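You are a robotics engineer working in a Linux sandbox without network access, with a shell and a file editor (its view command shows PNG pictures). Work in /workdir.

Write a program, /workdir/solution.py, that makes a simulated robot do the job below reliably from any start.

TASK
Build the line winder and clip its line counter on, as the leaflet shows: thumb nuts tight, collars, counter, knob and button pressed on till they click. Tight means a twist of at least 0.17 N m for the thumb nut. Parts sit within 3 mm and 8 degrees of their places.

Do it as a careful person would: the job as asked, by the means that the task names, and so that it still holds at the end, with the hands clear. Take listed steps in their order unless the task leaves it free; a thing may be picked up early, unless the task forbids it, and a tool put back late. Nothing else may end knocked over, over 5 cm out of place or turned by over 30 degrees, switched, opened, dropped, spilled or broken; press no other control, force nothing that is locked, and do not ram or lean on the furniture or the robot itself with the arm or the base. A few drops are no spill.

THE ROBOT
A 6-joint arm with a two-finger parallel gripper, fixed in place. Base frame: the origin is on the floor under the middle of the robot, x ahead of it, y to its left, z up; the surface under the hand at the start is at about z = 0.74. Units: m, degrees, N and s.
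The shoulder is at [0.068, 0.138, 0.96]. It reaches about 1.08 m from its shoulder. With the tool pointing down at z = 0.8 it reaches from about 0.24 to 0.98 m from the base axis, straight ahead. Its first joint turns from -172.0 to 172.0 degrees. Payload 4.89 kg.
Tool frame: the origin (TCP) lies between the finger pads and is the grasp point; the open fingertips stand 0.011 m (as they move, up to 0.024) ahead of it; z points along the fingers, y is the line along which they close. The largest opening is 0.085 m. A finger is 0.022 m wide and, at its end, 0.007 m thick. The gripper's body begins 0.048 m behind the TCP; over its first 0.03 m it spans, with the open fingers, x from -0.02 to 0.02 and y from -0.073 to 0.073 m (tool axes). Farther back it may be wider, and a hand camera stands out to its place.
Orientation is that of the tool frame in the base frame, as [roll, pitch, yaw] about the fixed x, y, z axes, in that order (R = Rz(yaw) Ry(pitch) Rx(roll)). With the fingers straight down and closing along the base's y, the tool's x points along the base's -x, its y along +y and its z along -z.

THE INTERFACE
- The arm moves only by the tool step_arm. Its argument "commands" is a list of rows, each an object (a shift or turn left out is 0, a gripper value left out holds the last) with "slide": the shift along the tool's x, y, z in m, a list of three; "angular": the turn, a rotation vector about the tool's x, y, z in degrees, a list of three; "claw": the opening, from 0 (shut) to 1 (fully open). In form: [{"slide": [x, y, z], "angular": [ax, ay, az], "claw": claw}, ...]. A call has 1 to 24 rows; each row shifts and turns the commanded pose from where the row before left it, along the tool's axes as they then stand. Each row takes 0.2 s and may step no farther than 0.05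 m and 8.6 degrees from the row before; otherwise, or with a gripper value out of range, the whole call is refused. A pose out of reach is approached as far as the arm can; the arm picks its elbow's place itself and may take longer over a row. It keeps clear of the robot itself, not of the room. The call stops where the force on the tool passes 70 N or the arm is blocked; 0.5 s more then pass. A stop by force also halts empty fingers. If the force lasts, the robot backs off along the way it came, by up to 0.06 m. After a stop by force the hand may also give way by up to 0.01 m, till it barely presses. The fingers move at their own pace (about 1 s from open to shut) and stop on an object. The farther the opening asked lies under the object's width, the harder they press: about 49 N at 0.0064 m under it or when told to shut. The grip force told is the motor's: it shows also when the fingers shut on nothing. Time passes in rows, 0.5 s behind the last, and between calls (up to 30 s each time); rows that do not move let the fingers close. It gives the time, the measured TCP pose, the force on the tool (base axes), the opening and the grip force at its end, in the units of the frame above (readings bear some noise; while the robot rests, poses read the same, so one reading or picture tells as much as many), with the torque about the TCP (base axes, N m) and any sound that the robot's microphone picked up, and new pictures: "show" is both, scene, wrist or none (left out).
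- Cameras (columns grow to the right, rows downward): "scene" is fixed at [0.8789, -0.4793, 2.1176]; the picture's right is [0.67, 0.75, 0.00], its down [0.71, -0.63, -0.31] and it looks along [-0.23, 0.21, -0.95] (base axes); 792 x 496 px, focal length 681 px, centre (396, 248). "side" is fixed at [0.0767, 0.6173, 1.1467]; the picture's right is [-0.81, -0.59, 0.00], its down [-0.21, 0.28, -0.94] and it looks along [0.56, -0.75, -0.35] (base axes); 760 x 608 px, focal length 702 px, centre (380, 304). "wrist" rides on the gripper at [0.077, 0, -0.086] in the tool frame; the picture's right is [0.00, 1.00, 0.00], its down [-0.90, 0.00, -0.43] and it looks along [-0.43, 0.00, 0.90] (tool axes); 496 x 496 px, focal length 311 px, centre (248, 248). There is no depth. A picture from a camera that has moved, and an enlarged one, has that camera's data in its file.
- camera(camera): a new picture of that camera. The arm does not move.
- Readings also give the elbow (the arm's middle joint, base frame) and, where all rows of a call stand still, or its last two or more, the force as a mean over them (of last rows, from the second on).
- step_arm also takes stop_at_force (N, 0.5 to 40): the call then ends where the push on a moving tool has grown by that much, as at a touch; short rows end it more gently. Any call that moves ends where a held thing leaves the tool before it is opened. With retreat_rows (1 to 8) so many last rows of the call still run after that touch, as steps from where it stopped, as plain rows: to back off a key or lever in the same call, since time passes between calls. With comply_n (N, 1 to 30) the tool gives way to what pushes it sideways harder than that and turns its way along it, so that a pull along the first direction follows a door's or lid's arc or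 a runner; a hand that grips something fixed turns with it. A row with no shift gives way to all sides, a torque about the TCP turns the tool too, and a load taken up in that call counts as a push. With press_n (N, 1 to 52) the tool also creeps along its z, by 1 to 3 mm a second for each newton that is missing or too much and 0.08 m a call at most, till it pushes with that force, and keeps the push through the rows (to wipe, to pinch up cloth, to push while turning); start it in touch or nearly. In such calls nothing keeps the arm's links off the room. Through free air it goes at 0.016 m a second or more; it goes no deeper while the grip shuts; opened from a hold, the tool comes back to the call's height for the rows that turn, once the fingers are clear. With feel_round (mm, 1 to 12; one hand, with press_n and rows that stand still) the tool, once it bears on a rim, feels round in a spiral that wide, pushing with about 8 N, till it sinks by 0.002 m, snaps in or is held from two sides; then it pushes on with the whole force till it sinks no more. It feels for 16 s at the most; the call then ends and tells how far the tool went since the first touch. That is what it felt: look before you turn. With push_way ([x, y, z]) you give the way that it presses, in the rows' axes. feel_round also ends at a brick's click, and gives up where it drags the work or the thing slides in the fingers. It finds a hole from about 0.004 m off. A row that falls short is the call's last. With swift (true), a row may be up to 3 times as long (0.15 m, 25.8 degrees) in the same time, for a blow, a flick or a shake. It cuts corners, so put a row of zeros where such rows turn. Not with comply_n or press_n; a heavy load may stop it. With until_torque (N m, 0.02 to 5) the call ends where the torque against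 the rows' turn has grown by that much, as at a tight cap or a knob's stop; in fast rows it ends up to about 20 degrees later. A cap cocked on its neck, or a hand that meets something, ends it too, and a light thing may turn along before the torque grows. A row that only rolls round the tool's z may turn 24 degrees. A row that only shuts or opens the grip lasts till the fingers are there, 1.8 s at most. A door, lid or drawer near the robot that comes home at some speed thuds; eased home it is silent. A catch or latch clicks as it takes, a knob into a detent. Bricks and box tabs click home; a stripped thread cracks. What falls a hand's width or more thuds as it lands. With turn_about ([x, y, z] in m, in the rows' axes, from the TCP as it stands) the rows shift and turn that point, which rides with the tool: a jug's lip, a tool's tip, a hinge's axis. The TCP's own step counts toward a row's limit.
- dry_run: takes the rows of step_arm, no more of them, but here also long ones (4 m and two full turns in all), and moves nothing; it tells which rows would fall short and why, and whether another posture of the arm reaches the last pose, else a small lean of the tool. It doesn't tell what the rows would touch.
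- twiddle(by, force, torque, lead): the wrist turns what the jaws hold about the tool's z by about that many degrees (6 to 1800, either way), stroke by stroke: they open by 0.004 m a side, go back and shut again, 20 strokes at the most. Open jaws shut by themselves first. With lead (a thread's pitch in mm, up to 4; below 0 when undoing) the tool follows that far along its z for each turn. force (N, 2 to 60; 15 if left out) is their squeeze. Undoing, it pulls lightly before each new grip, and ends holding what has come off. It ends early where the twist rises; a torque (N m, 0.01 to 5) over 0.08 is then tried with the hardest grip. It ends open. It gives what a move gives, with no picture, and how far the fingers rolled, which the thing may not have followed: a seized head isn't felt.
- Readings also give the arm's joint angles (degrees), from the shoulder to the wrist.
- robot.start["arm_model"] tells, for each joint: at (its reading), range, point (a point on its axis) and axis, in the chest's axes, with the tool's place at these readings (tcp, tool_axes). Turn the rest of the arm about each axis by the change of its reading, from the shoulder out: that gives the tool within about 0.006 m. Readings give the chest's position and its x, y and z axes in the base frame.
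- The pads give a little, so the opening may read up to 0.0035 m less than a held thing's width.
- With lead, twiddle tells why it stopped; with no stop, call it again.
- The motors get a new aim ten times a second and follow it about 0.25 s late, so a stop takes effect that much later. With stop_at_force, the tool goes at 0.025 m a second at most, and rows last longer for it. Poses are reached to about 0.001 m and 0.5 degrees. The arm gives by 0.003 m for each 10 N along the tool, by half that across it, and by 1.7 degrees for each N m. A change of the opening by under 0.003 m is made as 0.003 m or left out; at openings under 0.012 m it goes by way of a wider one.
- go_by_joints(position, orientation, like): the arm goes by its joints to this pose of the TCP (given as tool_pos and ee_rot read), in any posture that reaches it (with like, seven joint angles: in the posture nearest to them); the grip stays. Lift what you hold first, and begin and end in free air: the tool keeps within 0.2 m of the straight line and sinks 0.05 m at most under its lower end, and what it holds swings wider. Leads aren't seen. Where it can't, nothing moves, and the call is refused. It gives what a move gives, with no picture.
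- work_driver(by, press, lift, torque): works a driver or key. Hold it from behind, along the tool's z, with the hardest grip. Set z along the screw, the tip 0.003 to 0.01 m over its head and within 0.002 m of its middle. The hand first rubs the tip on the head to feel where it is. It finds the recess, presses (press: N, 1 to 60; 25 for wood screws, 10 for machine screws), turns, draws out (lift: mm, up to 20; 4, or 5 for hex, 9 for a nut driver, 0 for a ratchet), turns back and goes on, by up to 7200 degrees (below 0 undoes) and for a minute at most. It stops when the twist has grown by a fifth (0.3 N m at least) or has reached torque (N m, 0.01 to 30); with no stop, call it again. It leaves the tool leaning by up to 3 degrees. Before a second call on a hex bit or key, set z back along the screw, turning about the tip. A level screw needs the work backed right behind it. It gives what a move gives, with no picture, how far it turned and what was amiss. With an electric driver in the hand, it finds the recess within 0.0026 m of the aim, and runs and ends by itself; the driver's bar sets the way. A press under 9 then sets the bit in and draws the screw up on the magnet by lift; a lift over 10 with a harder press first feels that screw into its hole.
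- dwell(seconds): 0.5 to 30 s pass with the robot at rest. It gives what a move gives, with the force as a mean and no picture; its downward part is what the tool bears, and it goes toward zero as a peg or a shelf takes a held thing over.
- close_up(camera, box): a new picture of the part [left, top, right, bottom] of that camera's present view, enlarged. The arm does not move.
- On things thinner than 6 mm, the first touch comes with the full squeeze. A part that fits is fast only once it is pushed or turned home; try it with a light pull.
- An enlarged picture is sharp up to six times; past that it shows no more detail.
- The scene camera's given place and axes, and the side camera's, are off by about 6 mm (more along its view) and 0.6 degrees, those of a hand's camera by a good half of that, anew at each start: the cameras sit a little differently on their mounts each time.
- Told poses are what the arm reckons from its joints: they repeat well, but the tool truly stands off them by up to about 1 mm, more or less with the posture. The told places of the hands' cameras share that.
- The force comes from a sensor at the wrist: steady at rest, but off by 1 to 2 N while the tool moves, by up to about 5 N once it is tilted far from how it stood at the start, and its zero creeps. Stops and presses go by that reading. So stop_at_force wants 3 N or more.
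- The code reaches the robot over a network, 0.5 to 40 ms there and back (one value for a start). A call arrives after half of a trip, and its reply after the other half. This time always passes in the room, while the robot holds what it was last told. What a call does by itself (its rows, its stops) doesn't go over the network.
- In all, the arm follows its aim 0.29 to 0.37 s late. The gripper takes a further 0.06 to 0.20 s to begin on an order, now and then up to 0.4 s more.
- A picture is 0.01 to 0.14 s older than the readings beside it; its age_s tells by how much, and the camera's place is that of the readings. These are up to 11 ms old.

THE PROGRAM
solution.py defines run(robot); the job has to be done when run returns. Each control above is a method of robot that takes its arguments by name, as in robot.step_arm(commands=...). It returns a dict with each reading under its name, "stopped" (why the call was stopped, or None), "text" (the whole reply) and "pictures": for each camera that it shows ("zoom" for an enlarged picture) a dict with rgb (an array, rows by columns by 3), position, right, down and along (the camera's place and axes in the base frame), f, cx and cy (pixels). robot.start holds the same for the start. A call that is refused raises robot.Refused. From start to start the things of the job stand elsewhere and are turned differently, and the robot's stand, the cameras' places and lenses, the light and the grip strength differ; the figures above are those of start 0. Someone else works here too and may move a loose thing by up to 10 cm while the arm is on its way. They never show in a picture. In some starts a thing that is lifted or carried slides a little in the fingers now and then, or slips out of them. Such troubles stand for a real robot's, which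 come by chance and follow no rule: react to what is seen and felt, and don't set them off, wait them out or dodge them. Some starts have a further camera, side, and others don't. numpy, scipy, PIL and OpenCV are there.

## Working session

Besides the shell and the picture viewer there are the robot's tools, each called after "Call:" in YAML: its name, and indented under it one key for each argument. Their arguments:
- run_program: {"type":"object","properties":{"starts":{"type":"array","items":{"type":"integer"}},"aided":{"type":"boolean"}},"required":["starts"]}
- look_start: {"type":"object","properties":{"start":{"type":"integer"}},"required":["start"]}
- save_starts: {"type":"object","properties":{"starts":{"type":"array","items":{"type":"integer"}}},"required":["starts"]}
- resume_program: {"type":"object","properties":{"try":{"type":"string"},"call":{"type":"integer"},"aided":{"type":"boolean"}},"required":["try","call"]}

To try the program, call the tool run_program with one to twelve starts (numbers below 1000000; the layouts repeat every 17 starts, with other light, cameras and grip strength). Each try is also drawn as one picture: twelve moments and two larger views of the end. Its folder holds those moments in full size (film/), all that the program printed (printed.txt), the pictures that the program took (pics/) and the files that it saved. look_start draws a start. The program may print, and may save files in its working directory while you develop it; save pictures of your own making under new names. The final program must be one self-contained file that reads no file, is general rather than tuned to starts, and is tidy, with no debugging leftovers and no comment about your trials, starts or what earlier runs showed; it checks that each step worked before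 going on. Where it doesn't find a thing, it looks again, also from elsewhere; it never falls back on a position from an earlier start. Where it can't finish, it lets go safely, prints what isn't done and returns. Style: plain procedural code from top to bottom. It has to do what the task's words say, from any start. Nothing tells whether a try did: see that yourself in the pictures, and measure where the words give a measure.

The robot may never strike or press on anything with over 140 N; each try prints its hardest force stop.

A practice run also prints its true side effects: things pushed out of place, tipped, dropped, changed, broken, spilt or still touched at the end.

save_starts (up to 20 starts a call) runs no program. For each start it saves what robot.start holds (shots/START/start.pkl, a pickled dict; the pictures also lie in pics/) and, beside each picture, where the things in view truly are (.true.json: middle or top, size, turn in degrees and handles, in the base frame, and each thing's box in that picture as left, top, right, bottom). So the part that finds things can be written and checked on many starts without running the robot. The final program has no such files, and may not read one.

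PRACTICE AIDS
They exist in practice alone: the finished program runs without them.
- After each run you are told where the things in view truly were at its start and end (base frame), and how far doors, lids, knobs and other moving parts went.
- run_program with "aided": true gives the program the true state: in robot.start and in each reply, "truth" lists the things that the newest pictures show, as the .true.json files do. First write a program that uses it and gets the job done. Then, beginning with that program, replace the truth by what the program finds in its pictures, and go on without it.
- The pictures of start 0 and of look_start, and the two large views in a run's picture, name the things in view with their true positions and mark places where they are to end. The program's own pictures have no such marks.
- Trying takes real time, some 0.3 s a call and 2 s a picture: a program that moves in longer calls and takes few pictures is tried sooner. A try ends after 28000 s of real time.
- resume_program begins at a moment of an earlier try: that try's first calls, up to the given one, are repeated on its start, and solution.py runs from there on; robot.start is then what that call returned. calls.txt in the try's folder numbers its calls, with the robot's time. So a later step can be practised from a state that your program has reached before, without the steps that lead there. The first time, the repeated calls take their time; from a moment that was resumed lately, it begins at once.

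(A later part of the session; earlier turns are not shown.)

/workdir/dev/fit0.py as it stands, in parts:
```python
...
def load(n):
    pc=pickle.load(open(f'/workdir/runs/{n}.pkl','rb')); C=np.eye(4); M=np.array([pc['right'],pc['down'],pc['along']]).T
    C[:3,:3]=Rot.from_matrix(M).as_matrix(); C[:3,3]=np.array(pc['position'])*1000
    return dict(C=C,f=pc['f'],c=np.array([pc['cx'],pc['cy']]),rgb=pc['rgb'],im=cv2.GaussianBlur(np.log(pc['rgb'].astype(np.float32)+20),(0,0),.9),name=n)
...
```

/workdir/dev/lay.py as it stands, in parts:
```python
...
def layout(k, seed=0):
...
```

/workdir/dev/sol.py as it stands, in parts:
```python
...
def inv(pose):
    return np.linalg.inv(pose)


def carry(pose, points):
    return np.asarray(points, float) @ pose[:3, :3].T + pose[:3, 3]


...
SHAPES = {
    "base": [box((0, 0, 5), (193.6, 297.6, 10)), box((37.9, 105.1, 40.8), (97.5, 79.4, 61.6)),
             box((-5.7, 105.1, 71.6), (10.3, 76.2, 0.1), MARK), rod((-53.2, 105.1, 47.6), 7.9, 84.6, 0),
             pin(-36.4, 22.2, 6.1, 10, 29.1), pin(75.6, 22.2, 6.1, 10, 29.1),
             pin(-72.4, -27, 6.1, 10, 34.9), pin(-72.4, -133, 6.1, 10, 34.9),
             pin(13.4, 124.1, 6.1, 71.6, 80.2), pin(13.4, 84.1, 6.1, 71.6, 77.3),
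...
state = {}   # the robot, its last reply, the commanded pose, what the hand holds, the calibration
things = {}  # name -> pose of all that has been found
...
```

```bash
cd /workdir && cat src/h_mount.py
```

```text
# ---------------------------------------------------------------- mounting

# part, what it goes on, its seat there, the way it goes on, how far from the first touch to the seat
STEPS = [
    ("axle upright", "base", shift(19.6, 22.2, 10), -Z, 19),
    ("thumb nut 1", "base", shift(-36.4, 22.2, 17.9), -Z, 11),
    ("thumb nut 2", "base", shift(75.6, 22.2, 17.9), -Z, 11),
    ("brake hub", "axle upright", shift(0, -12, 57.9), Y, 112.3),
    ("felt washer", "axle upright", shift(0, -22, 57.9), Y, 100.5),
    ("braid spool", "axle upright", shift(0, -53, 57.9), Y, 92.4),
    ("brass spacer", "axle upright", shift(0, -89, 57.9), Y, 38.3),
    ("axle collar", "axle upright", shift(0, -106, 57.9), Y, 19.4),
    ("drive disc", "base", shift(-17.5, 105.1, 47.6) @ turn(Z, -90), X, 82.9),
    ("take-up spool", "base", shift(-49.6, 105.1, 47.6) @ turn(Z, -90), X, 72.8),
    ("shaft collar", "base", shift(-84.5, 105.1, 47.6) @ turn(Z, -90), X, 18),
    ("counter rail", "base", shift(-72.4, -80, 10), -Z, 25),
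    ("thumb nut 3", "base", shift(-72.4, -27, 23.8), -Z, 11),
    ("thumb nut 4", "base", shift(-72.4, -133, 23.8), -Z, 11),
    ("counter shoe", "counter rail", shift(0, 0, 13.7), -Z, 8.7),
    ("line counter", "counter shoe", shift(0, 0, 11.8), -Z, 9.6),
    ("tool block", "base", shift(59.4, 105.1, 71.7), -Z, 7.8),
    ("line guide", "base", shift(-78.4, 48.2, 10), -Z, 17.4),
    ("speed knob", "base", shift(13.4, 124.1, 71.7), -Z, 8.5),
    ("jog button", "base", shift(13.4, 84.1, 71.7), -Z, 5.7),
]
CLICKING = ("axle collar", "shaft collar", "line counter", "speed knob", "jog button")
SOFT = "felt washer"  # goes oval in a firm grip, and springs back slowly from the first touch
FLAT = (3, 3, 0.15, 0.1, 0.1, 4)


def locate(name, radius, turns=(0,)):
    """Look at where a part should lie and note where it does. Tells whether it is there."""
    shape, pose = shape_of(name), things[name]
    view = photo(corners(shape, pose, radius + 2))
    others, middle = bodies((name,)), middle_of(shape, pose)
    guesses = [nudged(pose, (0, 0, 0, 0, 0, angle), shift(*middle)) for angle in turns]
    found = [refine(shape, guess, [view], FLAT, others) for guess in search(shape, guesses, view, radius, others)]
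    pose, fit = max(found, key=lambda one: one[1], default=(pose, 0))
    report("locate", name, view, shape, pose, fit, others, things[name])
    if fit > 0.45:
        things[name] = pose
    return fit > 0.45


def take(name, grip, width, pick):
    """Pick a part up. Tells whether it is in the hand."""
    set_fingers(gap_for(width))
    expected = things[name]
    stands = [pick @ shift(0, 0, -45)]
    if in_sight(name, expected, stands[0]) < 0.6:
        stands += viewpoints(middle_of(shape_of(name), expected), 160 + size_of(shape_of(name)), shares=(1, 1.3))
    travel(max(stands, key=lambda stand: min(0.7, in_sight(name, expected, stand))))
    if not locate(name, 6, (-6, -3, 0, 3, 6) if kind_of(name) not in ROUND else (0,)):
        forget(name)
        return False
    pick = things[name] @ inv(expected) @ pick
    if apart(state["aim"], stands[0])[0] > 1:
        travel(pick @ shift(0, 0, -45))
    settle(pick @ shift(0, 0, -25))
    if follow([pick], stride=5, stop_at_force=7):
        set_fingers(width - 3 if name == SOFT else 0)
        if name == SOFT:
            drive([{}] * 6)
        say("gripped", name, opening(), width, force(), state["reply"]["grasp_force"])
        if -4 < opening() - width < 3 and state["reply"]["grasp_force"] > 2:
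            state.update(held=name, width=opening(), grip=inv(tool()) @ pick @ grip)
            state["grip"][1, 3] = grip[1, 3]
            follow([moved(pick, 35 * Z)], stride=12)
            return True
        set_fingers(gap_for(width))
    state["balked"].append(pick)
    follow([pick @ shift(0, 0, -45)])
    return False


def look_in_hand():
    """See how the part sits between the fingers: as gripped, or slid down the pads and swung. Tells if it was made out."""
    name, hand = state["held"], tool()
    squash = hand @ np.diag([1, opening() / 35.4 if name == SOFT else 1, 1, 1]) @ inv(hand)
    shape, pose = shape_of(name), squash @ hand @ state["grip"]
    down = unit(hand[2, 1] * hand[:3, 1] - Z)
    view = photo(np.vstack([corners(shape, moved(pose, slid * down), 5) for slid in (0, 8)]))
    pads = carry(hand, (0, 0, tip_length(opening()) - 8))
    pivot = frame(pads, np.cross(hand[:3, 1], down), down)
    found, fit = refine(shape, pose, [view], (0.8, 0.3, 0.2, 0.2, 0.8, 0.3), (), pivot)
    report("in hand", name, view, shape, found, fit, [], pose, pivot)
    best = fit + np.interp(norm(carry(found @ inv(pose), pads) - pads), (1.5, 2.5), (0.1, -0.3)), found
    guesses = [moved(nudged(pose, (0, 0, 0, 0, angle, 0), pivot), 7 * down) for angle in range(-36, 37, 3)]
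    for guess in search(shape, guesses, view, 8, plane=(down, 0 * down)):
        swing = apart(guess, pose)[1]
        other, fit = refine(shape, guess, [view], (0.15 + swing / 15, 0.3, 2, 0.5, 3, 0.3), (), pivot)
        best = max(best, (fit - swing / 300, other), key=lambda one: one[0])
    if best[1] is not found:
        report("slid", name, view, shape, best[1], best[0], [], pose, pivot)
    if best[0] > 0.55:
        state["grip"] = inv(squash @ hand) @ best[1]
    return best[0] > 0.55


def mouth(name, seat, way, run_in):
    """A box round the place where the part first meets what it goes on."""
    low, high = bounds(shape_of(name))
    if name in RINGS:
        return [box((0, 0, 0), (24, 44, 12))], moved(seat, way * (high[1] - run_in + 14))
    return [box((0, 0, run_in / 2), (min(high[0] - low[0], 20) if name != "axle upright" else 130, high[1] - low[1], run_in))], seat


def vantage(name, host, region, way, entry):
    """The tool pose near the entry from which the camera sees the most of a region of the host, past the held part."""
    others, load = bodies((name, host)), carry(state["grip"], skin(shape_of(name), 6))
    best = -1, moved(entry, 20 * Z)
    for aside, up, back in itertools.product((0, -15, -30, -45, 30), (12, 25, 45), (0, 12) if name in RINGS else (0,)):
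        pose = moved(entry, aside * unit(entry[:3, 0] * (1, 1, 0)) + up * Z - back * way)
        if reachable(pose) and min(room(pose, opening(), (name,), load), room(moved(pose, -8 * Z), opening(), (name,), load)) > 3:
            view = dict(state["wrist"], pose=pose @ CAMERA,
                        hand=[(pose @ part, body) for part, body in hand_bodies(opening())[:-1]])
            points = visible_edges(shape_of(host), things[host], view, others + [(pose @ state["grip"], shape_of(name))], 1.5)[0]
            shown = (distance_to(region[0], carry(inv(region[1]), points)) < 2).sum()
            best = max(best, (shown * (1 - (abs(aside) + up + back) / 300), pose), key=lambda one: one[0])
    return best[1]


def sight_host(name, host, region):
    """How far the host is off its noted pose, as seen from this posture of the arm."""
    view = photo(corners(*region, 10))
    others = bodies((name, host)) + [(tool() @ state["grip"], shape_of(name))]
    pivot = frame(region[1][:3, 3], things[host][:3, 0], things[host][:3, 2])
    found, fit = refine(shape_of(host), things[host], [view], (0.8, 0.8, 0.3, 0.05, 0.05, 0.25), others, pivot)
    report("host", name, view, shape_of(host), found, fit, others, things[host], pivot)
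    return found @ inv(things[host])


def upright_as(pose, seat, name):
    """The seat turned, as far as the part's symmetry allows, to lie nearest to a pose."""
    if name in RINGS or kind_of(name) in ROUND:
        axis = seat[:3, 1 if name in RINGS else 2]
        own = pose[:3, 1 if name in RINGS else 2]
        axis = axis * np.sign(axis @ own)
        return shift(*seat[:3, 3]) @ turn(unit(np.cross(own, axis)), angle_between(own, axis)) @ shift(*-pose[:3, 3]) @ pose
    return min((seat @ same for same in alike(name)), key=lambda one: apart(one, pose)[1])


def gone(goal, way):
    """How far the tool still is from the goal along the way."""
    return (goal[:3, 3] - tool()[:3, 3]) @ way


def slide_home(goal, way, beyond, push=8):
    """Go on along the way until the goal or a stop that lasts, easing any side load. Tells how far is left."""
    for _ in range(6):
        before, resting = gone(goal, way), force()
        end = moved(state["aim"], way * ((goal - state["aim"])[:3, 3] @ way + beyond))
        if follow([end], stride=5, stop_at_force=push) or gone(goal, way) < 1 or before - gone(goal, way) < 1:
            break
        side = force() - resting
        say("   slide stop", gone(goal, way), side)
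        follow([moved(state["aim"], np.clip(0.15 * (side - way * (side @ way)), -1, 1) - way)])
    say("   slid", gone(goal, way), force())
    return gone(goal, way)


def put_on(name, host, seat, way, run_in, place):
    """Set the held part on as far as it goes easily. Gives the seat as seen from here, or None if it won't go on."""
    region = mouth(name, seat, way, run_in)
    for tries in (((0, 0), (1, 0), (-1, 0), (0, 1), (0, -1)), ((0, 0), (1, 1), (-1, -1), (1, -1), (-1, 1), (2, 0), (-2, 0))):
        travel(vantage(name, host, region, way, moved(place, -way * (run_in + 4))))
        if not look_in_hand():
            return None
        seen = sight_host(name, host, region) @ seat
        place = upright_as(tool() @ state["grip"], seen, name) @ inv(state["grip"])
        clear = [short for short in shorts(name) if room(moved(place, -way * short), gap_for(state["width"]), (name,)) > 0]
        if not clear or not reachable(place, -3):
            return None
        short = clear[0] and min(clear[0] + 3, run_in - 6)
        across, entry = unit(place[:3, 1] - way * (place[:3, 1] @ way)), moved(place, -way * (run_in + 3))
        follow([moved(entry, Z * max(0, tool()[2, 3] - entry[2, 3]))], stride=25)
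        if not follow([entry], stride=5, stop_at_force=6):
            say("early touch", gone(entry, -Z))
            follow([moved(state["aim"], 12 * Z)])
            continue
        for a, b in tries:
            aimed = moved(place, a * np.cross(across, way) + b * across)
            entry = moved(aimed, -way * (run_in + 3))
            settle(entry)
            follow([moved(aimed, -way * (run_in - 4))], stride=4, stop_at_force=8)
            say("try", a, b, "in", run_in - gone(place, way), brief(tool(), place), force())
            if gone(place, way) < run_in - 2.3:
                slide_home(moved(aimed, -way * short), way, 0 if short else 1)
                return seen
            follow([entry])
    return None


def draw_back():
    """Draw the hand straight back until the fingers can open and shut freely."""
    poses = [state["aim"] @ shift(0, 0, -back) for back in range(40, 150, 10)]
    poses = [pose for pose in poses if reachable(pose, -3)] or poses
    follow([next((pose for pose in poses if min(room(pose, 0), room(pose, 50), room(pose, OPEN)) > 7), poses[-1])], stride=20)


def let_go():
    """Open the fingers a little and draw them back."""
    name = state["held"]
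    things[name], state["held"] = tool() @ state["grip"], None
    set_fingers(gap_for(state["width"]))
    draw_back()


def press(name, way):
    """Push along a way: gently, or ever harder until it clicks if the part is one that does."""
    for push in (18, 35, 52) if name in CLICKING else (12,):
        if state["clicked"]:
            return
        drive([{}] * 8, press_n=push, push_way=(way @ state["aim"][:3, :3]).tolist())
        say("   press", push, force(), tool()[:3, 3], state["reply"]["stopped"], state["clicked"])


def push_ring(name, seat, way):
    """Push a ring home with the fingers astride its axle. Tells how far short it stays."""
    reach = bounds(shape_of(name))[1][1] + 11
    behind = (seat - things[name])[:3, 3] @ way + 4
    astride = inv(frame((0, -reach, tip_length(12) - 4), Y, -Z))
    level = frame(seat[:3, 3], np.cross(way, Z), Z)
    poses = [level @ turn(Y, lean) @ inv(astride) @ turn(Z, half) for lean in (0, 15, -15) for half in (0, 180)]
    poses = [pose for pose in poses if reachable(pose, 2) and room(moved(pose, -way * behind), 12, (name,)) > 0.5]
    if not poses:
        raise Stuck(f"no room to push the {name} home")
    goal = min(poses, key=lambda pose: apart(pose, tool())[1])
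    start = moved(goal, -way * behind)
    set_fingers(12)
    travel(start @ shift(0, 0, -30))
    if not follow([start], stride=5, stop_at_force=6):
        draw_back()
        return behind + 4
    slide_home(goal, way, 3, 6)
    if name in CLICKING or gone(goal, way) > 1.5:
        press(name, way)
    left = gone(goal, way)
    state["aim"] = moved(goal, -way * left)
    follow([moved(state["aim"], -way * 4)])
    draw_back()
    return left


def press_down(name, seat):
    """Press a part down with the shut fingertips. Tells how far short it stays."""
    points = skin(shape_of(name), 2)
    top = (8.5, 0, 51.7) if name == "line counter" else (0, 0, points[np.hypot(points[:, 0], points[:, 1]) < 6, 2].max())
    angles = (90, -90) if name == "line counter" else range(0, 360, 30)
    poses = [seat @ shift(*top) @ turn(Z, angle) @ turn(X, 180) @ shift(0, 0, -tip_length(0)) for angle in angles]
    goal = min((pose for pose in poses if reachable(pose, 2) and room(pose, 0, (name,)) > 1), key=lambda pose: apart(pose, tool())[1])
    set_fingers(0)
    travel(moved(goal, 14 * Z))
    follow([moved(goal, -1.5 * Z)], stride=5, stop_at_force=6)
    say("   touch", gone(goal, -Z))
    press(name, -Z)
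    left = gone(goal, -Z)
    state["aim"] = moved(goal, left * Z)
    follow([moved(goal, 40 * Z)])
    return left


def roll_rows(angle, pace):
    count = int(np.ceil(abs(angle) / pace))
    return [{"angular": [0, 0, angle / count]} for _ in range(count)]


def tighten(name, seat):
    """Run a nut down its stud stroke by stroke and tighten it. Tells whether the twist was reached."""
    gap, rolls = 29, np.arange(-162, 163, 3)

    def hand(height, roll):
        return rolled(seat[:3, 3] + (height + 9 + tip_length(24)) * Z, -Z, roll)

    def free_rolls(height):
        clear = [room(hand(height, roll), gap, (name,)) > 1.3 for roll in rolls]
        runs = [list(run) for is_clear, run in itertools.groupby(range(len(rolls)), clear.__getitem__) if is_clear]
        return [(rolls[run[0]], rolls[run[-1]]) for run in runs]

    last = max(free_rolls(-3), key=lambda run: min(run[1] - run[0], 240) - abs(run[0] + run[1]) / 100, default=None)
    if last is None:
        raise Stuck(f"no room to turn the {name}")
    height, middle = max(0, things[name][2, 3] - seat[2, 3]), (last[0] + last[1]) / 2
    set_fingers(gap)
    travel(hand(height + 25, middle))
    if not follow([hand(height, middle)], stride=5, stop_at_force=7):
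        return False
    shut, slack, snug, twist = [{"claw": 0}], [{"claw": gap / OPEN}], 0, 0.25
    for _ in range(60):
        depth = -3 if snug else max(height - 0.7, 0)
        low, high = last if snug else next((run for run in free_rolls(depth) if run[0] <= middle <= run[1]), last)
        low, high = max(low, middle - 120), min(high, middle + 120)
        sweep = min(high - low, 60) if snug else high - low
        if abs(back := low - posture(state["aim"])[1]) > 1:
            drive(roll_rows(back, 24))
            state["aim"] = state["aim"] @ turn(Z, back)
        settle(hand(depth, low))
        if snug:
            rows = shut + roll_rows(sweep, 3)
        else:
            stroke = shut + roll_rows(sweep, 24) + slack + roll_rows(-sweep, 24)
            rows = stroke * (count := 24 // len(stroke))
            height -= count * sweep / 360
        stopped = drive(rows, until_torque=twist if snug else 0.1)
        say("   turn", snug, round(height, 1), low, high, stopped, state["reply"]["ft_torque"], force(), opening())
        if stopped or snug:
            state["aim"] = tool()
            set_fingers(gap)
        if snug and stopped and "torque" in stopped:
            break
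        snug += bool(snug or stopped or height < -2)
        twist = 0.25 if snug < 4 else 0.2
        if snug > 14:
            break
    draw_back()
    return 0 < snug <= 14


def set_down():
    """Set the held part down on a free place of the bench."""
    name = state["held"]
    for place, rest in itertools.product(free_places()[:4], rests(name)):
        if (pose := rest_pose(name, rest, state["grip"], state["width"], place)) is not None:
            travel(moved(pose, 35 * Z))
            follow([moved(pose, -4 * Z)], stride=5, stop_at_force=5)
            if gone(pose, -Z) < 20:
                follow([moved(state["aim"], Z)])
                let_go()
                forget(name)
                return
            follow([moved(pose, 35 * Z)])
    raise Stuck(f"no place to set the {name} down")


def seated(name, seat):
    """Look at a part at its seat, from where the hand is. Tells whether it is there."""
    set_fingers(OPEN)
    shape, pose, others = shape_of(name), upright_as(things[name], seat, name), bodies((name,))
    view = photo(corners(shape, pose, 5))
    found, fit = refine(shape, pose, [view], (1.5, 1.5, 1, 0.5, 0.5, 1), others)
    report("seated", name, view, shape, found, fit, others, pose)
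    return fit > 0.4 and apart(found, pose)[0] < 2.8 and apart(found, pose)[1] < 6


def hangs_on(name, seat, way, run_in):
    """Look whether a part is on its way to its seat, near where it was last, and note how far it has got."""
    left = float(np.clip((seat - things[name])[:3, 3] @ way, 0, run_in))
    shape, pose, others = shape_of(name), moved(upright_as(things[name], seat, name), -way * left), bodies((name,))
    if apart(pose, things[name])[0] > 25:
        return False
    set_fingers(OPEN)
    view = photo(corners(shape, pose, 16))
    pivot = frame(pose[:3, 3], unit(np.cross(way, X + Y + Z)), way)
    for guess in search(shape, [pose], view, min(run_in, 20), others, plane=(way, 0 * way)):
        found, fit = refine(shape, guess, [view], (0.5, 0.5, 2, 2, 2, 0.5), others, pivot)
        report("hangs", name, view, shape, found, fit, others, pose)
        further = (found - pose)[:3, 3] @ way
        if fit > 0.55 and -3 < left - further < run_in - 1 and apart(found, moved(pose, way * further))[0] < 2.5:
            things[name] = moved(pose, way * further)
            return True
    return False


def fasten(name, seat, way):
    """Bring a part that has been set on to its end: push it home, click it in or tighten it. Tells whether it is."""
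    left = (seat - things[name])[:3, 3] @ way
    if kind_of(name) == "thumb nut":
        return tighten(name, seat)
    for _ in range(2):
        if left >= 1.5 or name in CLICKING and not state["clicked"]:
            left = push_ring(name, seat, way) if name in RINGS else press_down(name, seat)
            things[name] = moved(upright_as(things[name], seat, name), -way * left)
            say("pushed", name, left, state["clicked"])
    return left < 2.2 and (state["clicked"] or name not in CLICKING)


def bring(name, host, seat, way, run_in):
    """Try once to set a part on; one that can't go straight to its seat goes to a free place first.

    Gives the seat, as seen from there, if the part is on."""
    if name not in things:
        find(name)
    lay, plan = things[name], plan_grip(name, seat, way, run_in)
    try:
        if plan is None:
            if take(name, *plan_aside(name)):
                set_down()
        elif take(name, *plan[:3]):
            state["clicked"] = False
            if (seen := put_on(name, host, seat, way, run_in, plan[3])) is not None:
                let_go()
                return seen
            set_down()
    except Lost:
        say("LOST", name, state["reply"]["text"][:200].replace("\n", " "))
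        let_go()
        if norm((things[name] - lay)[:2, 3]) < 25:
            things[name] = lay
        elif hangs_on(name, seat, way, run_in):
            return seat
        else:
            forget(name)
    return None


def mount(name, host, seat, way, run_in):
    """Do one step of the leaflet."""
    seat, way = things[host] @ seat, things[host][:3, :3] @ way
    state["balked"], seen = [], None
    for _ in range(14):
        if seen is None:
            seen = bring(name, host, seat, way, run_in)
        elif fasten(name, seen, way) and seated(name, seen):
            things[name] = seen
            state["mounted"].append(name)
            return
        elif not hangs_on(name, seen, way, run_in):
            forget(name)
            seen = None
    raise Stuck(f"the {name} would not go on")


def stand_clear():
    """Set down what the hand may still hold, and take the hand up and away from the work."""
    with contextlib.suppress(Stuck, Lost):
        if state["held"]:
            set_down()
    if state["held"]:
        let_go()
    with contextlib.suppress(Stuck):
        travel(raised(state["aim"], 250, 90))


def run(robot):
    begin(robot)
    try:
        find_leaflet([find_base()])
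        feel_bench()
        calibrate()
        survey()
        for step in STEPS:
            mount(*step)
        print("The line winder is built.")
    except (Stuck, robot.Refused) as trouble:
        print(f"Stopped: {trouble}. Not done:", ", ".join(step[0] for step in STEPS if step[0] not in state["mounted"]))
    stand_clear()
```

```bash
cd /workdir && cat dev/build.sh dev/res.sh dev/x7.py dev/x8.py dev/hooks.py dev/o20.py dev/o10.py dev/drops.py dev/ed.py; ls dev runs
```

```text
#!/bin/bash
# usage: build.sh [devscript]
cd /workdir
if [ -n "$1" ]; then cat src/*.py dev/hooks.py "$@" > solution.py; else cat src/*.py > solution.py; fi
python3 -c "import ast;ast.parse(open('/workdir/solution.py').read())" && wc -l solution.py
cat src/*.py dev/hooks.py > dev/sol.py
#!/bin/bash
# res.sh run call last   |  res.sh none
cd /workdir
if [ "$1" = none ]; then f=None; else f="'$(cd runs; ls $1/ck_$(printf %04d $2)_* | tail -1)'"; fi
sed -i "s|^CK, LAST.*|CK, LAST = $f, ${3:-20}|" dev/x7.py; dev/build.sh dev/x7.py; grep ^CK dev/x7.py
def dev_run(robot):
    robot = Spy(robot); t0 = _time.process_time()
    try:
        if CK: restore(robot, '/workdir/runs/' + CK)
        else:
            begin(robot); find_leaflet([find_base()]); feel_bench(); calibrate(); checkpoint('cal'); survey()
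            say('missing', missing(), 'cpu', round(_time.process_time() - t0))
        for step in STEPS[:LAST]:
            if step[0] in state['mounted']: continue
            checkpoint(step[0]); mount(*step); say('DONE', step[0], state['reply']['time'], 'cpu', round(_time.process_time() - t0))
        checkpoint('end')
        look_at(carry(things['base'], (0, 0, 30)), 330, rolls=(160, -160, 135, -135), slants=(35,)); photo()
    except Stuck as e: say('STUCK', e); print('STUCK', e)
    stand_clear()
    print('mounted', len(state['mounted']))
run = dev_run
CK, LAST = None, 20
# drop injection: each part is let go once somewhere along its carry
import random, traceback
INJ = dict(left=None, done=set(), truth=None)
_drive = drive
def drive(rows, **options):
    name = state["held"]
    if name and name in INJ['want'] and not options and any('slide' in r for r in rows):
        if INJ['left'] is None:
            INJ['left'] = INJ['rng'].randint(1, 19)
        if INJ['left'] <= len(rows) or 'host' in INJ:
            k = min(INJ['left'], len(rows)) - 1
            rows = [dict(r) for r in rows[:k + 3]]
            rows[k]['claw'] = min(1, (state['width'] + 14) / OPEN)
            INJ['want'].discard(name); INJ['left'] = None; INJ.pop('host', 0)
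            state['reply'] = state['robot'].step_arm(commands=rows)
            state['aim'] = tool(); say('INJECT', name, brief(tool(), things['base']))
            raise Lost
        INJ['left'] -= len(rows)
    return _drive(rows, **options)
_sight_host = sight_host
def sight_host(name, *a):
    if name in INJ['want']: INJ['host'] = 1
    return _sight_host(name, *a)
def dev_run(robot):
    robot = Spy(robot); t0 = _time.process_time()
    INJ['rng'] = random.Random(int(robot.start['pictures']['wrist']['rgb'].sum()) + SEED)
    INJ['want'] = set()
    try:
        if CK: restore(robot, '/workdir/runs/' + CK)
        else:
            begin(robot); find_leaflet([find_base()]); feel_bench(); calibrate(); checkpoint('cal'); survey()
            say('missing', missing(), 'cpu', round(_time.process_time() - t0))
        failed = []
        for step in STEPS[:LAST]:
            if step[0] in state['mounted']: continue
            if step[1] in failed or kind_of(step[0]) == 'thumb nut' and ('counter rail' if step[0][-1] > '2' else 'axle upright') in failed: failed.append(step[0]); continue
            checkpoint(step[0]); INJ['want'] = {step[0]} if INJ['rng'].random() < SHARE else set(); INJ['left'] = None; INJ.pop('host', 0)
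            try:
                mount(*step); say('DONE', step[0], state['reply']['time'], 'cpu', round(_time.process_time() - t0))
            except Exception as e:
                say('STUCK', step[0], repr(e), '' if isinstance(e, Stuck) else traceback.format_exc()); print('STUCK', e); failed.append(step[0])
                INJ['want'] = set(); stand_clear()
        checkpoint('end')
        for place, d in ((carry(things['base'], (0, 0, 30)), 330), (things['axle rack'][:3, 3], 250), (things['shaft rack'][:3, 3], 250)):
            look_at(place, d, rolls=(160, -160, 135, -135, 0), slants=(25,)); photo()
    except Stuck as e: say('STUCK', e); print('STUCK', e)
    stand_clear()
    print('mounted', len(state['mounted']))
run = dev_run
CK, LAST = None, 20
SEED, SHARE = 1, 1.0

# ================= DEV HOOKS =================
import pickle, time as _time, os, sys
np.set_printoptions(precision=2, suppress=True, linewidth=160)
DEV = dict(calls=0, pics=0, n=0)

class Spy:
    def __init__(self, robot):
        self._r = robot; self.start = robot.start; self.Refused = robot.Refused
    def __getattr__(self, name):
        f = getattr(self._r, name)
        def g(**kw):
            DEV['calls'] += 1
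            r = f(**kw)
            DEV['pics'] += len(r.get('pictures') or {})
            with open('log.txt', 'a') as o:
                k = {a: (b if a != 'commands' else len(b)) for a, b in kw.items()}
                t = r.get('text', '')
                o.write(f"[{DEV['calls']}] {name} {k}\n" + ('' if name in ('camera', 'close_up') else '    ' + t.replace('\n', ' | ') + '\n'))
            return r
        return g

def log(*a):
    with open('log.txt', 'a') as o:
        print('##', *a, file=o)

def say(*a):
    a = [round(float(x), 2) if isinstance(x, float) else x for x in a]
    print(f"[{DEV['calls']}]", *a, file=open("say.txt", "a")); log(*a)

def checkpoint(label):
    keep = {k: v for k, v in state.items() if k not in ('robot', 'reply', 'hands')}
    pickle.dump((keep, dict(things), DEV['calls']), open(f"ck_{DEV['calls']:04d}_{label.replace(' ', '_')}.pkl", 'wb'))

def restore(robot, path):
    keep, th, DEV['calls'] = pickle.load(open(path, 'rb'))
    state.update(keep); things.clear(); things.update(th)
    state.update(robot=robot, reply=robot.start, hands={}, mounted=list(state['mounted']), balked=[])

def brief(pose, ref=None):
    p = pose if ref is None else inv(ref) @ pose
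    return f"{p[:3, 3]} {rotation_of(p)}"

def overlay(view, items, label, blockers=()):
    img = np.ascontiguousarray(np.clip((view['rgb'] / 255) ** 0.75 * 255, 0, 255).astype(np.uint8)[..., ::-1])
    cols = [(0, 255, 255), (255, 0, 255), (0, 255, 0), (255, 255, 0)]
    for i, (shape, pose) in enumerate(items):
        _, spots, _ = visible_edges(shape, pose, view, list(blockers), 6)
        for u, v in spots:
            cv2.circle(img, (int(round(u * 16)), int(round(v * 16))), 12, cols[i % 4], -1, cv2.LINE_AA, 4)
    DEV['n'] += 1
    cv2.putText(img, f"{DEV['calls']} {label}", (4, 14), 0, 0.45, (255, 255, 255), 1)
    os.makedirs('ov', exist_ok=True)
    cv2.imwrite(f"ov/{DEV['calls']:04d}_{DEV['n']:03d}_{label.split(':')[0].replace(' ', '_')}.jpg", img)

def slim(view):
    return dict({k: v for k, v in view.items() if k not in ('tones', 'maps', 'rgb')}, rgb=view['rgb'].astype(np.uint8))

def fat(view):
    rgb = view['rgb'].astype(np.float32)
    return dict(view, rgb=rgb, tones=cv2.GaussianBlur(np.log(rgb + 25), (0, 0), 0.9))

_photo = photo
def photo(points=None):
    view = _photo(points)
    os.makedirs('views', exist_ok=True)
    pickle.dump(dict(slim(view), tool=tool(), opening=opening()), open(f"views/{DEV['calls']:04d}.pkl", 'wb'))
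    DEV['view'] = view
    return view

def report(what, name, view, shape, pose, fit, others, before, pivot=None):
    pivot = shift(*before[:3, 3]) if pivot is None else pivot
    d = inv(pivot) @ pose @ inv(before) @ pivot
    say(what, name, 'fit %.2f' % fit, brief(d))
    overlay(view, [(shape, pose)], f"{what} {name}: {fit:.2f}", others)
# recovery planning chain from a pose
from lay import *
import time,glob,re
def chain(name,seat,way,run_in):
    steps=[f'{tilt_of(name,things[name]):.0f}']; t=time.time(); state['balked']=[]
    for _ in range(4):
        if (p:=plan_grip(name,seat,way,run_in)) is not None: steps.append(f'ok({angle_between(p[2][:3,2],-Z):.0f}/{angle_between(p[3][:3,2],-Z):.0f})'); break
        try: g,w,pk=plan_aside(name)
        except Stuck: steps.append('FAIL'); break
        pl=free_places()[0]; r,p=next((r,p) for r in rests(name) if (p:=rest_pose(name,r,g,w,pl)) is not None)
        things[name]=shift(*pl)@turn(Z,np.random.uniform(0,360))@r; steps.append(f'[w{w:.0f} {angle_between(pk[:3,2],-Z):.0f}/{angle_between(p[:3,2],-Z):.0f}]{tilt_of(name,things[name]):.0f}')
    else: steps.append('LOOP')
    return '>'.join(steps)+f' {time.time()-t:.0f}s'
def step_of(name):
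    _,host,seat,way,run_in=next(s for s in STEPS if s[0]==name)
    return things[host]@seat, things[host][:3,:3]@way, run_in
if __name__=='__main__':
  if sys.argv[1]=='all':
    layout(int(sys.argv[2])); things['leaflet']=things['base']@shift(150,50,0)@turn(Y,28.6)
    for name,*_ in STEPS:
        a=step_of(name)
        if any(k in name for k in sys.argv[3:]):
            out=[]
            for n,(rest,size) in enumerate(resting(name)[1:]):
                things[name]=things['base']@shift(-200,-50,0)@turn(Z,37+70*n)@rest; out.append(chain(name,*a))
            print(name,' | '.join(out),flush=True)
        things[name]=a[0]
  else:
    for a in sys.argv[2:]:
        s,c=a.split(':'); d=f'/workdir/runs/{sys.argv[1]}_start{s}'
        class Rb: start=pickle.load(open(f'/workdir/shots/{int(s)%17}/start.pkl','rb'))
        restore(Rb,[f for f in sorted(glob.glob(d+'/ck_*')) if int(f.split('ck_')[1][:4])<int(c)][-1])
        l=[l for l in open(d+'/say.txt') if l.startswith(f'[{c}] made out')][0]
        name=l.split('made out ')[1].split(' fit')[0]; v=[float(x) for x in re.findall(r'-?\d+\.\d*',l.split(' fit')[1])][1:]
        things[name]=things['base']@shift(*v[:3])@turn(v[3:]); print(a,name,chain(name,*step_of(name)),flush=True)
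from lay import *
import time
for k in map(int,sys.argv[2:]):
    layout(k,int(sys.argv[1])); things['leaflet']=things['base']@shift(150,50,0)@turn(Y,28.6); out=[]; t0=time.time()
    for name,host,seat,way,run_in in STEPS:
        seat, way = things[host] @ seat, things[host][:3, :3] @ way
        t=time.time(); plan=plan_grip(name,seat,way,run_in)
        if plan is None:
            at=np.round(carry(inv(things['base']),things[name][:3,3]))[:2]
            try:
                g,w,_=plan_aside(name); things[name]=shift(*free_places()[0])@turn(Z,50)@next(r for r in rests(name) if rest_pose(name,r,g,w,free_places()[0]) is not None)
                out.append(f"{name}: ASIDE w{w:.1f} tilt{tilt_of(name,things[name]):.0f} at{at} {plan_grip(name,seat,way,run_in) is not None}")
            except Stuck: out.append(f'{name} FAIL at{at}')
        else:
            g,w,pick,place=plan
            a,b=angle_between(pick[:3,2],-Z),angle_between(place[:3,2],-Z)
            if max(a,b)>1 or abs(w-PINCHES[kind_of(name)][0][2])>.1: out.append(f"{name} {a:.0f}/{b:.0f} w{w}")
        if time.time()-t>3: out.append(f'({name} {time.time()-t:.0f}s)')
        things[name]=seat
    print(k,f'{time.time()-t0:.0f}s','; '.join(out),flush=True)
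import sys,re,glob
for d in sorted(glob.glob(f'runs/{sys.argv[1]}_start*')):
    ev=[]; print('==',d[-2:])
    for l in open(d+'/say.txt'):
        m=re.match(r'\[(\d+)\] (.*)',l)
        if not m: continue
        n,t=int(m.group(1)),m.group(2)
        v=lambda: ','.join(str(round(float(x))) for x in re.findall(r'-?\d+\.?\d*',t[t.index('['):t.index(']')]))
        if t.startswith('INJECT'): ev.append(f'{n} INJ({v()})')
        elif t.startswith('LOST') and not (ev and ev[-1].startswith(f'{n} INJ')): ev.append(f'{n} LOST')
        elif t.startswith('made out'): ev.append(f"{n} mo {re.search(r'fit (\S+)',t).group(1)}({v()})")
        elif t.startswith('gripped'): ev.append('g')
        elif t.startswith('forget') and ev and 'INJ' not in ev[-1]: ev.append('f')
        elif t.startswith('DONE') or t.startswith('STUCK'):
            if t.startswith('STUCK') or len(sys.argv)>2 and len(ev)>int(sys.argv[2]): print(n,t[:24].split(' Stuck')[0],'|',' '.join(ev)[:330])
            ev=[]
def sub(path, old, new):
    s = open(path).read()
    assert s.count(old) == 1, (path, old[:60], s.count(old))
    open(path, 'w').write(s.replace(old, new))
def cut(path, start, end, new):
    s = open(path).read()
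    i = s.index(start); j = s.index(end, i) if end else len(s)
    open(path, 'w').write(s[:i] + new + s[j:])
dev:
__pycache__
build.sh
drops.py
ed.py
fit0.py
hooks.py
lay.py
lib.py
mo.py
mont.py
o1.py
o10.py
o11.py
o12.py
o13.py
o14.py
o15.py
o16.py
o17.py
o18.py
o19.py
o2.py
o20.py
o3.py
o4.py
o5.py
o6.py
o7.py
o8.py
o9.py
ov.py
pick.py
res.sh
short.py
sol.py
t1.py
t2.py
t3.py
t4.py
t5.py
x1.py
x2.py
x3.py
x4.py
x5.py
x6.py
x7.py
x8.py

runs:
002_start0
003_start0
004_start0
005_start0
006_start0
007_start0
007_start5
008_start0
009_start0
010_start0
011_start0
012_start0
013_start0
014_start0
015_start0
016_start18
016_start19
016_start20
016_start21
016_start28
016_start32
017_start34
017_start35
017_start36
017_start37
017_start38
017_start39
017_start40
017_start41
018_start52
018_start54
018_start57
018_start61
018_start62
018_start67
019_start54
020_start68
020_start69
020_start70
020_start71
020_start72
020_start73
020_start74
020_start75
020_start76
020_start77
020_start78
020_start79
021_start80
021_start81
021_start82
021_start83
021_start84
021_start85
```

```bash
cd /workdir && dev/build.sh dev/x8.py && cd dev && (timeout 550 python3 o10.py 1 0 1 2 3 4 5 6 7 8 > /tmp/a.txt 2>&1 & timeout 550 python3 o10.py 1 9 10 11 12 13 14 15 16 > /tmp/b.txt 2>&1; wait; cat /tmp/a.txt /tmp/b.txt); cat lay.py
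```

```text
1927 solution.py
0 8s line counter: ASIDE w48.6 tilt0 at[-191. -207.] True
1 3s felt washer 15/0 w35.4; line counter 39/45 w48.6
2 4s line counter 54/30 w48.6
3 3s line counter 39/45 w48.6
4 4s felt washer 15/0 w35.4; line counter 54/30 w48.6
5 3s line counter 39/45 w48.6; tool block 15/15 w23.7
6 6s axle upright 15/15 w31.7; brake hub 15/0 w43.7; felt washer 30/0 w35.4; axle collar 15/0 w26.8; thumb nut 3 15/15 w23.6; counter shoe: ASIDE w15.6 tilt0 at[ 216. -299.] True; line counter: ASIDE w48.6 tilt0 at[-165. -284.] True
7 3s felt washer 15/0 w35.4; line counter 39/45 w48.6
8 4s brake hub 15/0 w43.7; felt washer 15/0 w35.4; line counter 39/45 w48.6
9 7s felt washer 15/0 w35.4; line counter 39/45 w48.6
10 5s line counter: ASIDE w48.6 tilt84 at[ 200. -301.] True
11 3s felt washer 15/0 w35.4; counter shoe 45/45 w41.7; line counter 39/45 w48.6
12 3s felt washer 15/0 w35.4; line counter 54/30 w48.6
13 4s brake hub 15/0 w43.7; felt washer 15/0 w35.4
14 3s line counter 54/30 w48.6
15 3s line counter 39/45 w48.6; jog button 15/15 w16.3
16 6s line counter: ASIDE w50.3 tilt0 at[ 182. -443.] True; tool block 15/15 w37.7
import sys; sys.path.insert(0,'/workdir/dev')
from o3 import *
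import sol, json
sol.say=lambda *a: None
class R: pass
def layout(k, seed=0):
    R.start=pickle.load(open(f'/workdir/shots/{k}/start.pkl','rb')); begin(R)
    T=json.load(open(f'/workdir/shots/{k}/pics/000_scene.true.json'))['things']
    def P(t,dy=0): return shift(*np.array(t['centre'][:2])*1000,740)@turn(Z,t['yaw']+dy)
    g={t['name']:t for t in T}
    ar=P(g['braid spool'])@shift(-2.85,-47.3,0); base=ar@shift(-55.2,389.9,0)
    things['base']=base; things['axle rack']=ar; things['shaft rack']=base@shift(-92,267,0)
    for r in RACKED: things.update({p:things[r]@q for p,q in RACKED[r].items()})
    things['leaflet']=base@shift(150,0,0)@turn(Y,28.6)
    things['axle upright']=P(g['axle upright'],-90)@shift(0,50.3,0)
    things['counter rail']=P(g['counter rail'],90); things['tool block']=P(g['tool block'],90)
    things['counter shoe']=P(g['counter shoe'],90)@shift(7.4,0,0)
    c=g['clip-on line counter']; rests=resting('line counter')
    things['line counter']=P(c,90)@rests[0 if c['centre'][2]>.764 else 1+(k+seed)%2][0]
    for n,t in enumerate([t for t in T if t['name']=='thumb nut']): things[f'thumb nut {n+1}']=P(t)
    rng=np.random.default_rng(k+100*seed)
    for n in ('thumb nut 1','thumb nut 2','thumb nut 3','thumb nut 4','speed knob','jog button'):
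        while n not in things:
            p=base@shift(rng.uniform(-300,140),rng.uniform(-300,300),0)
            if clearance(carry(p,skin(shape_of(n),5))+[0,0,30],far=60)>0 and min(distance_to(s,carry(inv(q),[p[:3,3]+[0,0,5]]))[0] for q,s in bodies())>18: things[n]=p
    return T
if __name__=='__main__':
  for k in range(17):
    layout(k); b=things['base']; out=[]
    for tgt,d,kw in [((130,-20,0),480,dict(rolls=(163, -163, 135, -135, 90, -90), slants=(25, 40)))]+[(s,480,dict(slants=(5,20,35))) for s in STOPS]:
        p=next(viewpoints(carry(b,tgt),d,**kw),None)
        out.append('none' if p is None else f"{norm((p@CAMERA)[:3,3]-carry(b,tgt)):.0f}/{angle_between((p@CAMERA)[:3,3]-carry(b,tgt),Z):.0f}/{posture(p)[1]:.0f}")
    print(k,np.round(b[:2,3]),out)
```

```bash
cd /workdir && python3 dev/drops.py 021 6
```

```text
== 80
280 STUCK thumb nut 2 | g 199 INJ(-37,66,131) 211 mo 0.44(-88,135,23) 215 mo 0.39(68,-133,20) 221 mo 0.44(-14,255,14) 225 mo 0.46(-160,334,12) 234 mo 0.32(-88,137,15) 245 mo 0.42(-13,254,12) 271 mo 0.37(73,544,15)
350 DONE brake hub 589.2 cpu | g 291 INJ(80,-347,130) 300 mo 0.79(80,-404,14) g g 320 LOST g
735 DONE counter rail 1101.4 | g 684 INJ(-91,-224,90) 694 mo 1.02(-113,-291,0) g 703 LOST f 716 mo 1.02(-122,-287,0) g
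765 STUCK thumb nut 3 | g 743 INJ(-60,-34,139) 753 mo 0.71(-10,-46,14) g
884 DONE thumb nut 4 1391.7  | g 785 INJ(-72,-133,77) 801 mo 0.32(76,46,24) 808 mo 0.79(-36,-215,14) g f 832 mo 0.74(-271,55,0) g
1114 STUCK tool block | g 984 INJ(59,75,121) 993 mo 0.54(-85,42,39) g f 1014 mo 0.53(-100,35,23) f 1026 mo 0.59(-85,42,48) f 1040 mo 0.49(-88,37,28) 1046 mo 0.37(-19,266,39) 1050 mo 0.46(-107,285,34) 1059 mo 0.76(-69,323,23) f 1072 mo 0.49(22,526,37) 1078 mo 0.37(-141,200,41) 1082 mo 0.39(-67,214,26) 1091 mo 0.30(-57,305,17) 1095 mo 0.77(-67,320,18) f 
1180 STUCK jog button | g 1171 INJ(39,69,120) 1180 mo 0.85(-39,78,11)
== 81
140 DONE axle upright 374.3  | g 59 INJ(46,72,170) 68 mo 0.27(-106,28,43) 80 mo 0.19(-126,238,64) 84 mo 0.24(-68,179,97) 92 mo 0.22(111,22,109) 96 mo 0.23(126,-17,49) 102 mo 0.36(-142,279,72) 108 mo 0.24(-136,216,78) 120 mo 0.81(67,228,1) g
162 STUCK thumb nut 1 | g 152 INJ(-37,22,85) 162 mo 0.90(-108,169,12)
513 STUCK brake hub | g 415 INJ(70,-284,130) 427 mo 0.59(-11,-417,50) f 440 mo 0.60(-11,-416,50) f 454 mo 0.41(-8,-441,27) 500 mo 0.45(39,518,35) 504 mo 0.32(48,529,31)
544 STUCK felt washer | g 528 INJ(19,-103,96) 544 mo 0.56(80,22,14)
688 STUCK brass spacer | g 594 INJ(14,-413,70) g g f 631 mo 0.95(-248,-123,10) g f 666 mo 0.28(38,-63,18) 672 mo 0.37(-93,127,19) 680 mo 0.40(18,-59,28) 688 mo 0.51(-79,48,19)
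873 STUCK counter rail | g 863 INJ(-72,-124,110) 873 mo 0.89(-28,-100,21)
1085 DONE jog button 1967.3 c | g 1015 INJ(13,84,120) 1026 mo 0.30(26,66,36) 1032 mo 0.37(-16,254,12) 1039 mo 0.46(86,58,18) 1045 mo 0.46(-11,266,22) 1052 mo 0.93(28,83,71) g
== 82
517 DONE thumb nut 2 882.0 c | g 179 INJ(-38,79,130) 189 mo 0.81(-166,10,15) g g g g g g g 415 LOST f 428 mo 0.71(-263,-53,0) g
607 STUCK brake hub | g 528 INJ(73,-284,130) 540 mo 0.41(111,-374,34) 544 mo 0.40(19,-292,27) 555 mo 0.37(110,-389,46) 586 mo 0.33(73,534,40) 590 mo 0.49(39,520,35) 607 mo 0.36(-26,-583,28)
722 DONE braid spool 1194.2  | g 661 LOST g 671 INJ(30,-156,92) 683 mo 0.92(29,-200,44) g 692 LOST f 704 mo 0.90(23,-183,44) g
790 STUCK brass spacer | g 732 INJ(19,-136,99) 742 mo 0.96(29,-164,9) g f 778 mo 0.58(-100,119,42) f 790 mo 0.60(-77,48,19)
1181 STUCK counter rail | g 1001 INJ(-73,-124,90) 1012 mo 0.42(23,-143,24) 1018 mo 0.43(108,-52,39) 1026 mo 0.93(-211,-124,10) g g g g g g g g g g g g g
1286 DONE tool block 2087.3 c | g 1193 INJ(-76,118,130) 1202 mo 0.39(54,46,56) 1206 mo 0.40(73,49,28) 1212 mo 0.44(-138,214,28) 1216 mo 0.47(-27,253,36) 1223 mo 0.23(84,-115,22) 1227 mo 0.34(-36,-2,40) 1233 mo 0.48(-11,268,24) 1237 mo 0.94(-78,176,12) g g g
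1485 STUCK speed knob | g 1325 INJ(-219,181,96) 1337 mo 0.97(-278,186,10) f 1348 mo 1.00(-276,120,9) g g g g g g g g g g g g
== 83
108 STUCK thumb nut 1 | g 99 INJ(6,144,130) 108 mo 0.73(50,184,14)
295 DONE thumb nut 2 521.3 c | g 118 INJ(87,12,72) 132 mo 0.71(96,-38,25) g g g 218 LOST f 228 mo 0.77(-126,16,1) g
380 DONE brake hub 636.9 cpu | g 305 INJ(83,-381,130) 322 mo 0.58(-8,-417,45) f 336 mo 0.59(-8,-416,47) f 352 mo 0.38(-15,-584,28) 358 mo 0.97(82,-415,27) g
478 STUCK brass spacer | g 465 INJ(31,-303,94) 478 mo 1.00(20,-436,16)
603 DONE drive disc 988.8 cp | g 532 LOST f 545 mo 0.96(-99,230,14) g 554 INJ(-126,179,90) 564 mo 1.00(-123,138,4) g g
817 DONE shaft collar 1295.2 | g 653 INJ(-137,105,78) 663 mo 0.77(-117,78,7) g g g 709 LOST f 721 mo 0.81(-143,128,7) g g 739 LOST f 752 mo 0.72(-241,62,7) g g g
1056 DONE thumb nut 3 1646.6  | g 870 INJ(-142,-104,62) 883 mo 0.73(-110,-69,14) g g g g g g g
1264 STUCK line guide | g 1231 INJ(-13,229,170) 1243 mo 0.49(-127,289,36) 1247 mo 0.49(-117,291,12) 1255 mo 0.38(-29,37,61) 1264 mo 0.52(-68,-15,24)
== 84
109 STUCK axle upright | g 63 INJ(41,40,170) 75 mo 0.28(-96,24,27) 79 mo 0.30(154,6,46)
589 DONE thumb nut 4 946.2 c | g 431 INJ(-64,-146,77) 443 mo 0.78(-77,-183,14) g g g g
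796 STUCK line guide | g 786 INJ(-13,234,170) 796 mo 0.87(-21,304,4)
951 DONE speed knob 1541.2 c | g 809 INJ(13,125,125) 823 mo 0.53(-6,265,31) g g g f 863 mo 0.94(12,115,82) g g g
== 85
364 DONE thumb nut 2 756.4 c | g 178 INJ(87,12,72) 191 mo 0.34(-99,136,15) 204 mo 0.45(-88,134,21) 232 mo 0.84(74,453,12) g 241 LOST f 251 mo 0.81(130,393,14) g f 281 mo 0.74(-262,-340,4) g
797 STUCK take-up spool Stuc | g 738 INJ(-169,105,70) 749 mo 0.27(-64,29,56) 753 mo 0.27(-83,95,63) 765 mo 0.24(-47,263,49)
818 STUCK shaft collar | g 807 INJ(-91,167,130) 818 mo 0.60(-120,214,10)
858 STUCK counter rail | g 832 INJ(-73,-81,76) 844 mo 0.94(-51,-92,21)
925 DONE tool block 1653.5 c | g 868 INJ(56,105,130) 879 mo 0.34(52,55,27) 883 mo 0.14(24,46,54) 890 mo 0.18(-126,209,18) 894 mo 0.54(-32,234,29) f 906 mo 1.05(33,187,0) g
948 STUCK line guide | g 936 INJ(-79,49,92) 948 mo 0.97(-66,47,16)
1013 DONE speed knob 1801.6 c | g 957 LOST f 970 mo 0.94(-31,-211,10) g 978 INJ(-61,-226,89) 988 mo 0.93(-31,-216,-1) g
1182 STUCK jog button | g 1026 INJ(13,85,119) 1037 mo 0.52(-69,113,36) g f 1056 mo 0.94(29,82,80) g g g g g g g g g g g
```

```bash
cd /workdir/dev && cat > /tmp/t.py <<'E'
import sys; sys.path.insert(0,'/workdir/dev')
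from lay import *
for k in range(17):
    T=layout(k); b=inv(things['base'])
    known=('braid spool','axle upright','counter rail','tool block','counter shoe','clip-on line counter','thumb nut')
    out=[]
    for f in ('scene','wrist','side'):
        try: T=json.load(open(f'/workdir/shots/{k}/pics/000_{f}.true.json'))['things']
        except: continue
        for t in T:
            if t['name'] not in known and t['name'] not in SHAPES: out.append((t['name'],tuple(np.round(carry(b,np.array(t.get('centre',t.get('top')))*1000)).astype(int).tolist()),tuple(np.round(np.array(t['size'])*1000).astype(int).tolist())))
    print(k,'root',np.round(carry(b,state['arm']['root']))[:2],sorted(set(out)))
E
python3 /tmp/t.py
```

```text
0 root [-512.   80.] [('empty take-up spool', (-86, 307, 33), (56, 56, 54))]
1 root [-629.  137.] [('empty take-up spool', (-85, 307, 33), (56, 56, 54))]
2 root [-580.  137.] [('empty take-up spool', (-86, 308, 33), (56, 56, 54))]
3 root [-580.   87.] [('empty take-up spool', (-86, 308, 33), (56, 56, 54))]
4 root [-679.   87.] [('empty take-up spool', (-85, 307, 33), (56, 56, 54))]
5 root [-629.   87.] [('empty take-up spool', (-85, 307, 33), (56, 56, 54))]
6 root [-730.   87.] [('empty take-up spool', (-86, 308, 33), (56, 56, 54))]
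7 root [-679.   87.] [('empty take-up spool', (-85, 307, 33), (56, 56, 54))]
8 root [-630.  187.] [('empty take-up spool', (-86, 308, 33), (56, 56, 54))]
9 root [-580.  186.] [('empty take-up spool', (-86, 307, 33), (56, 56, 54))]
10 root [-580.  137.] [('empty take-up spool', (-86, 308, 33), (56, 56, 54))]
11 root [-662.   79.] [('empty take-up spool', (-86, 307, 33), (56, 56, 54))]
12 root [-579.  187.] [('empty take-up spool', (-85, 307, 33), (56, 56, 54))]
13 root [-630.  187.] [('empty take-up spool', (-86, 308, 33), (56, 56, 54))]
14 root [-680.   37.] [('empty take-up spool', (-86, 308, 33), (56, 56, 54))]
15 root [-512.  129.] [('empty take-up spool', (-86, 307, 33), (56, 56, 54))]
16 root [-512.  229.] [('empty take-up spool', (-86, 307, 33), (56, 56, 54))]
```

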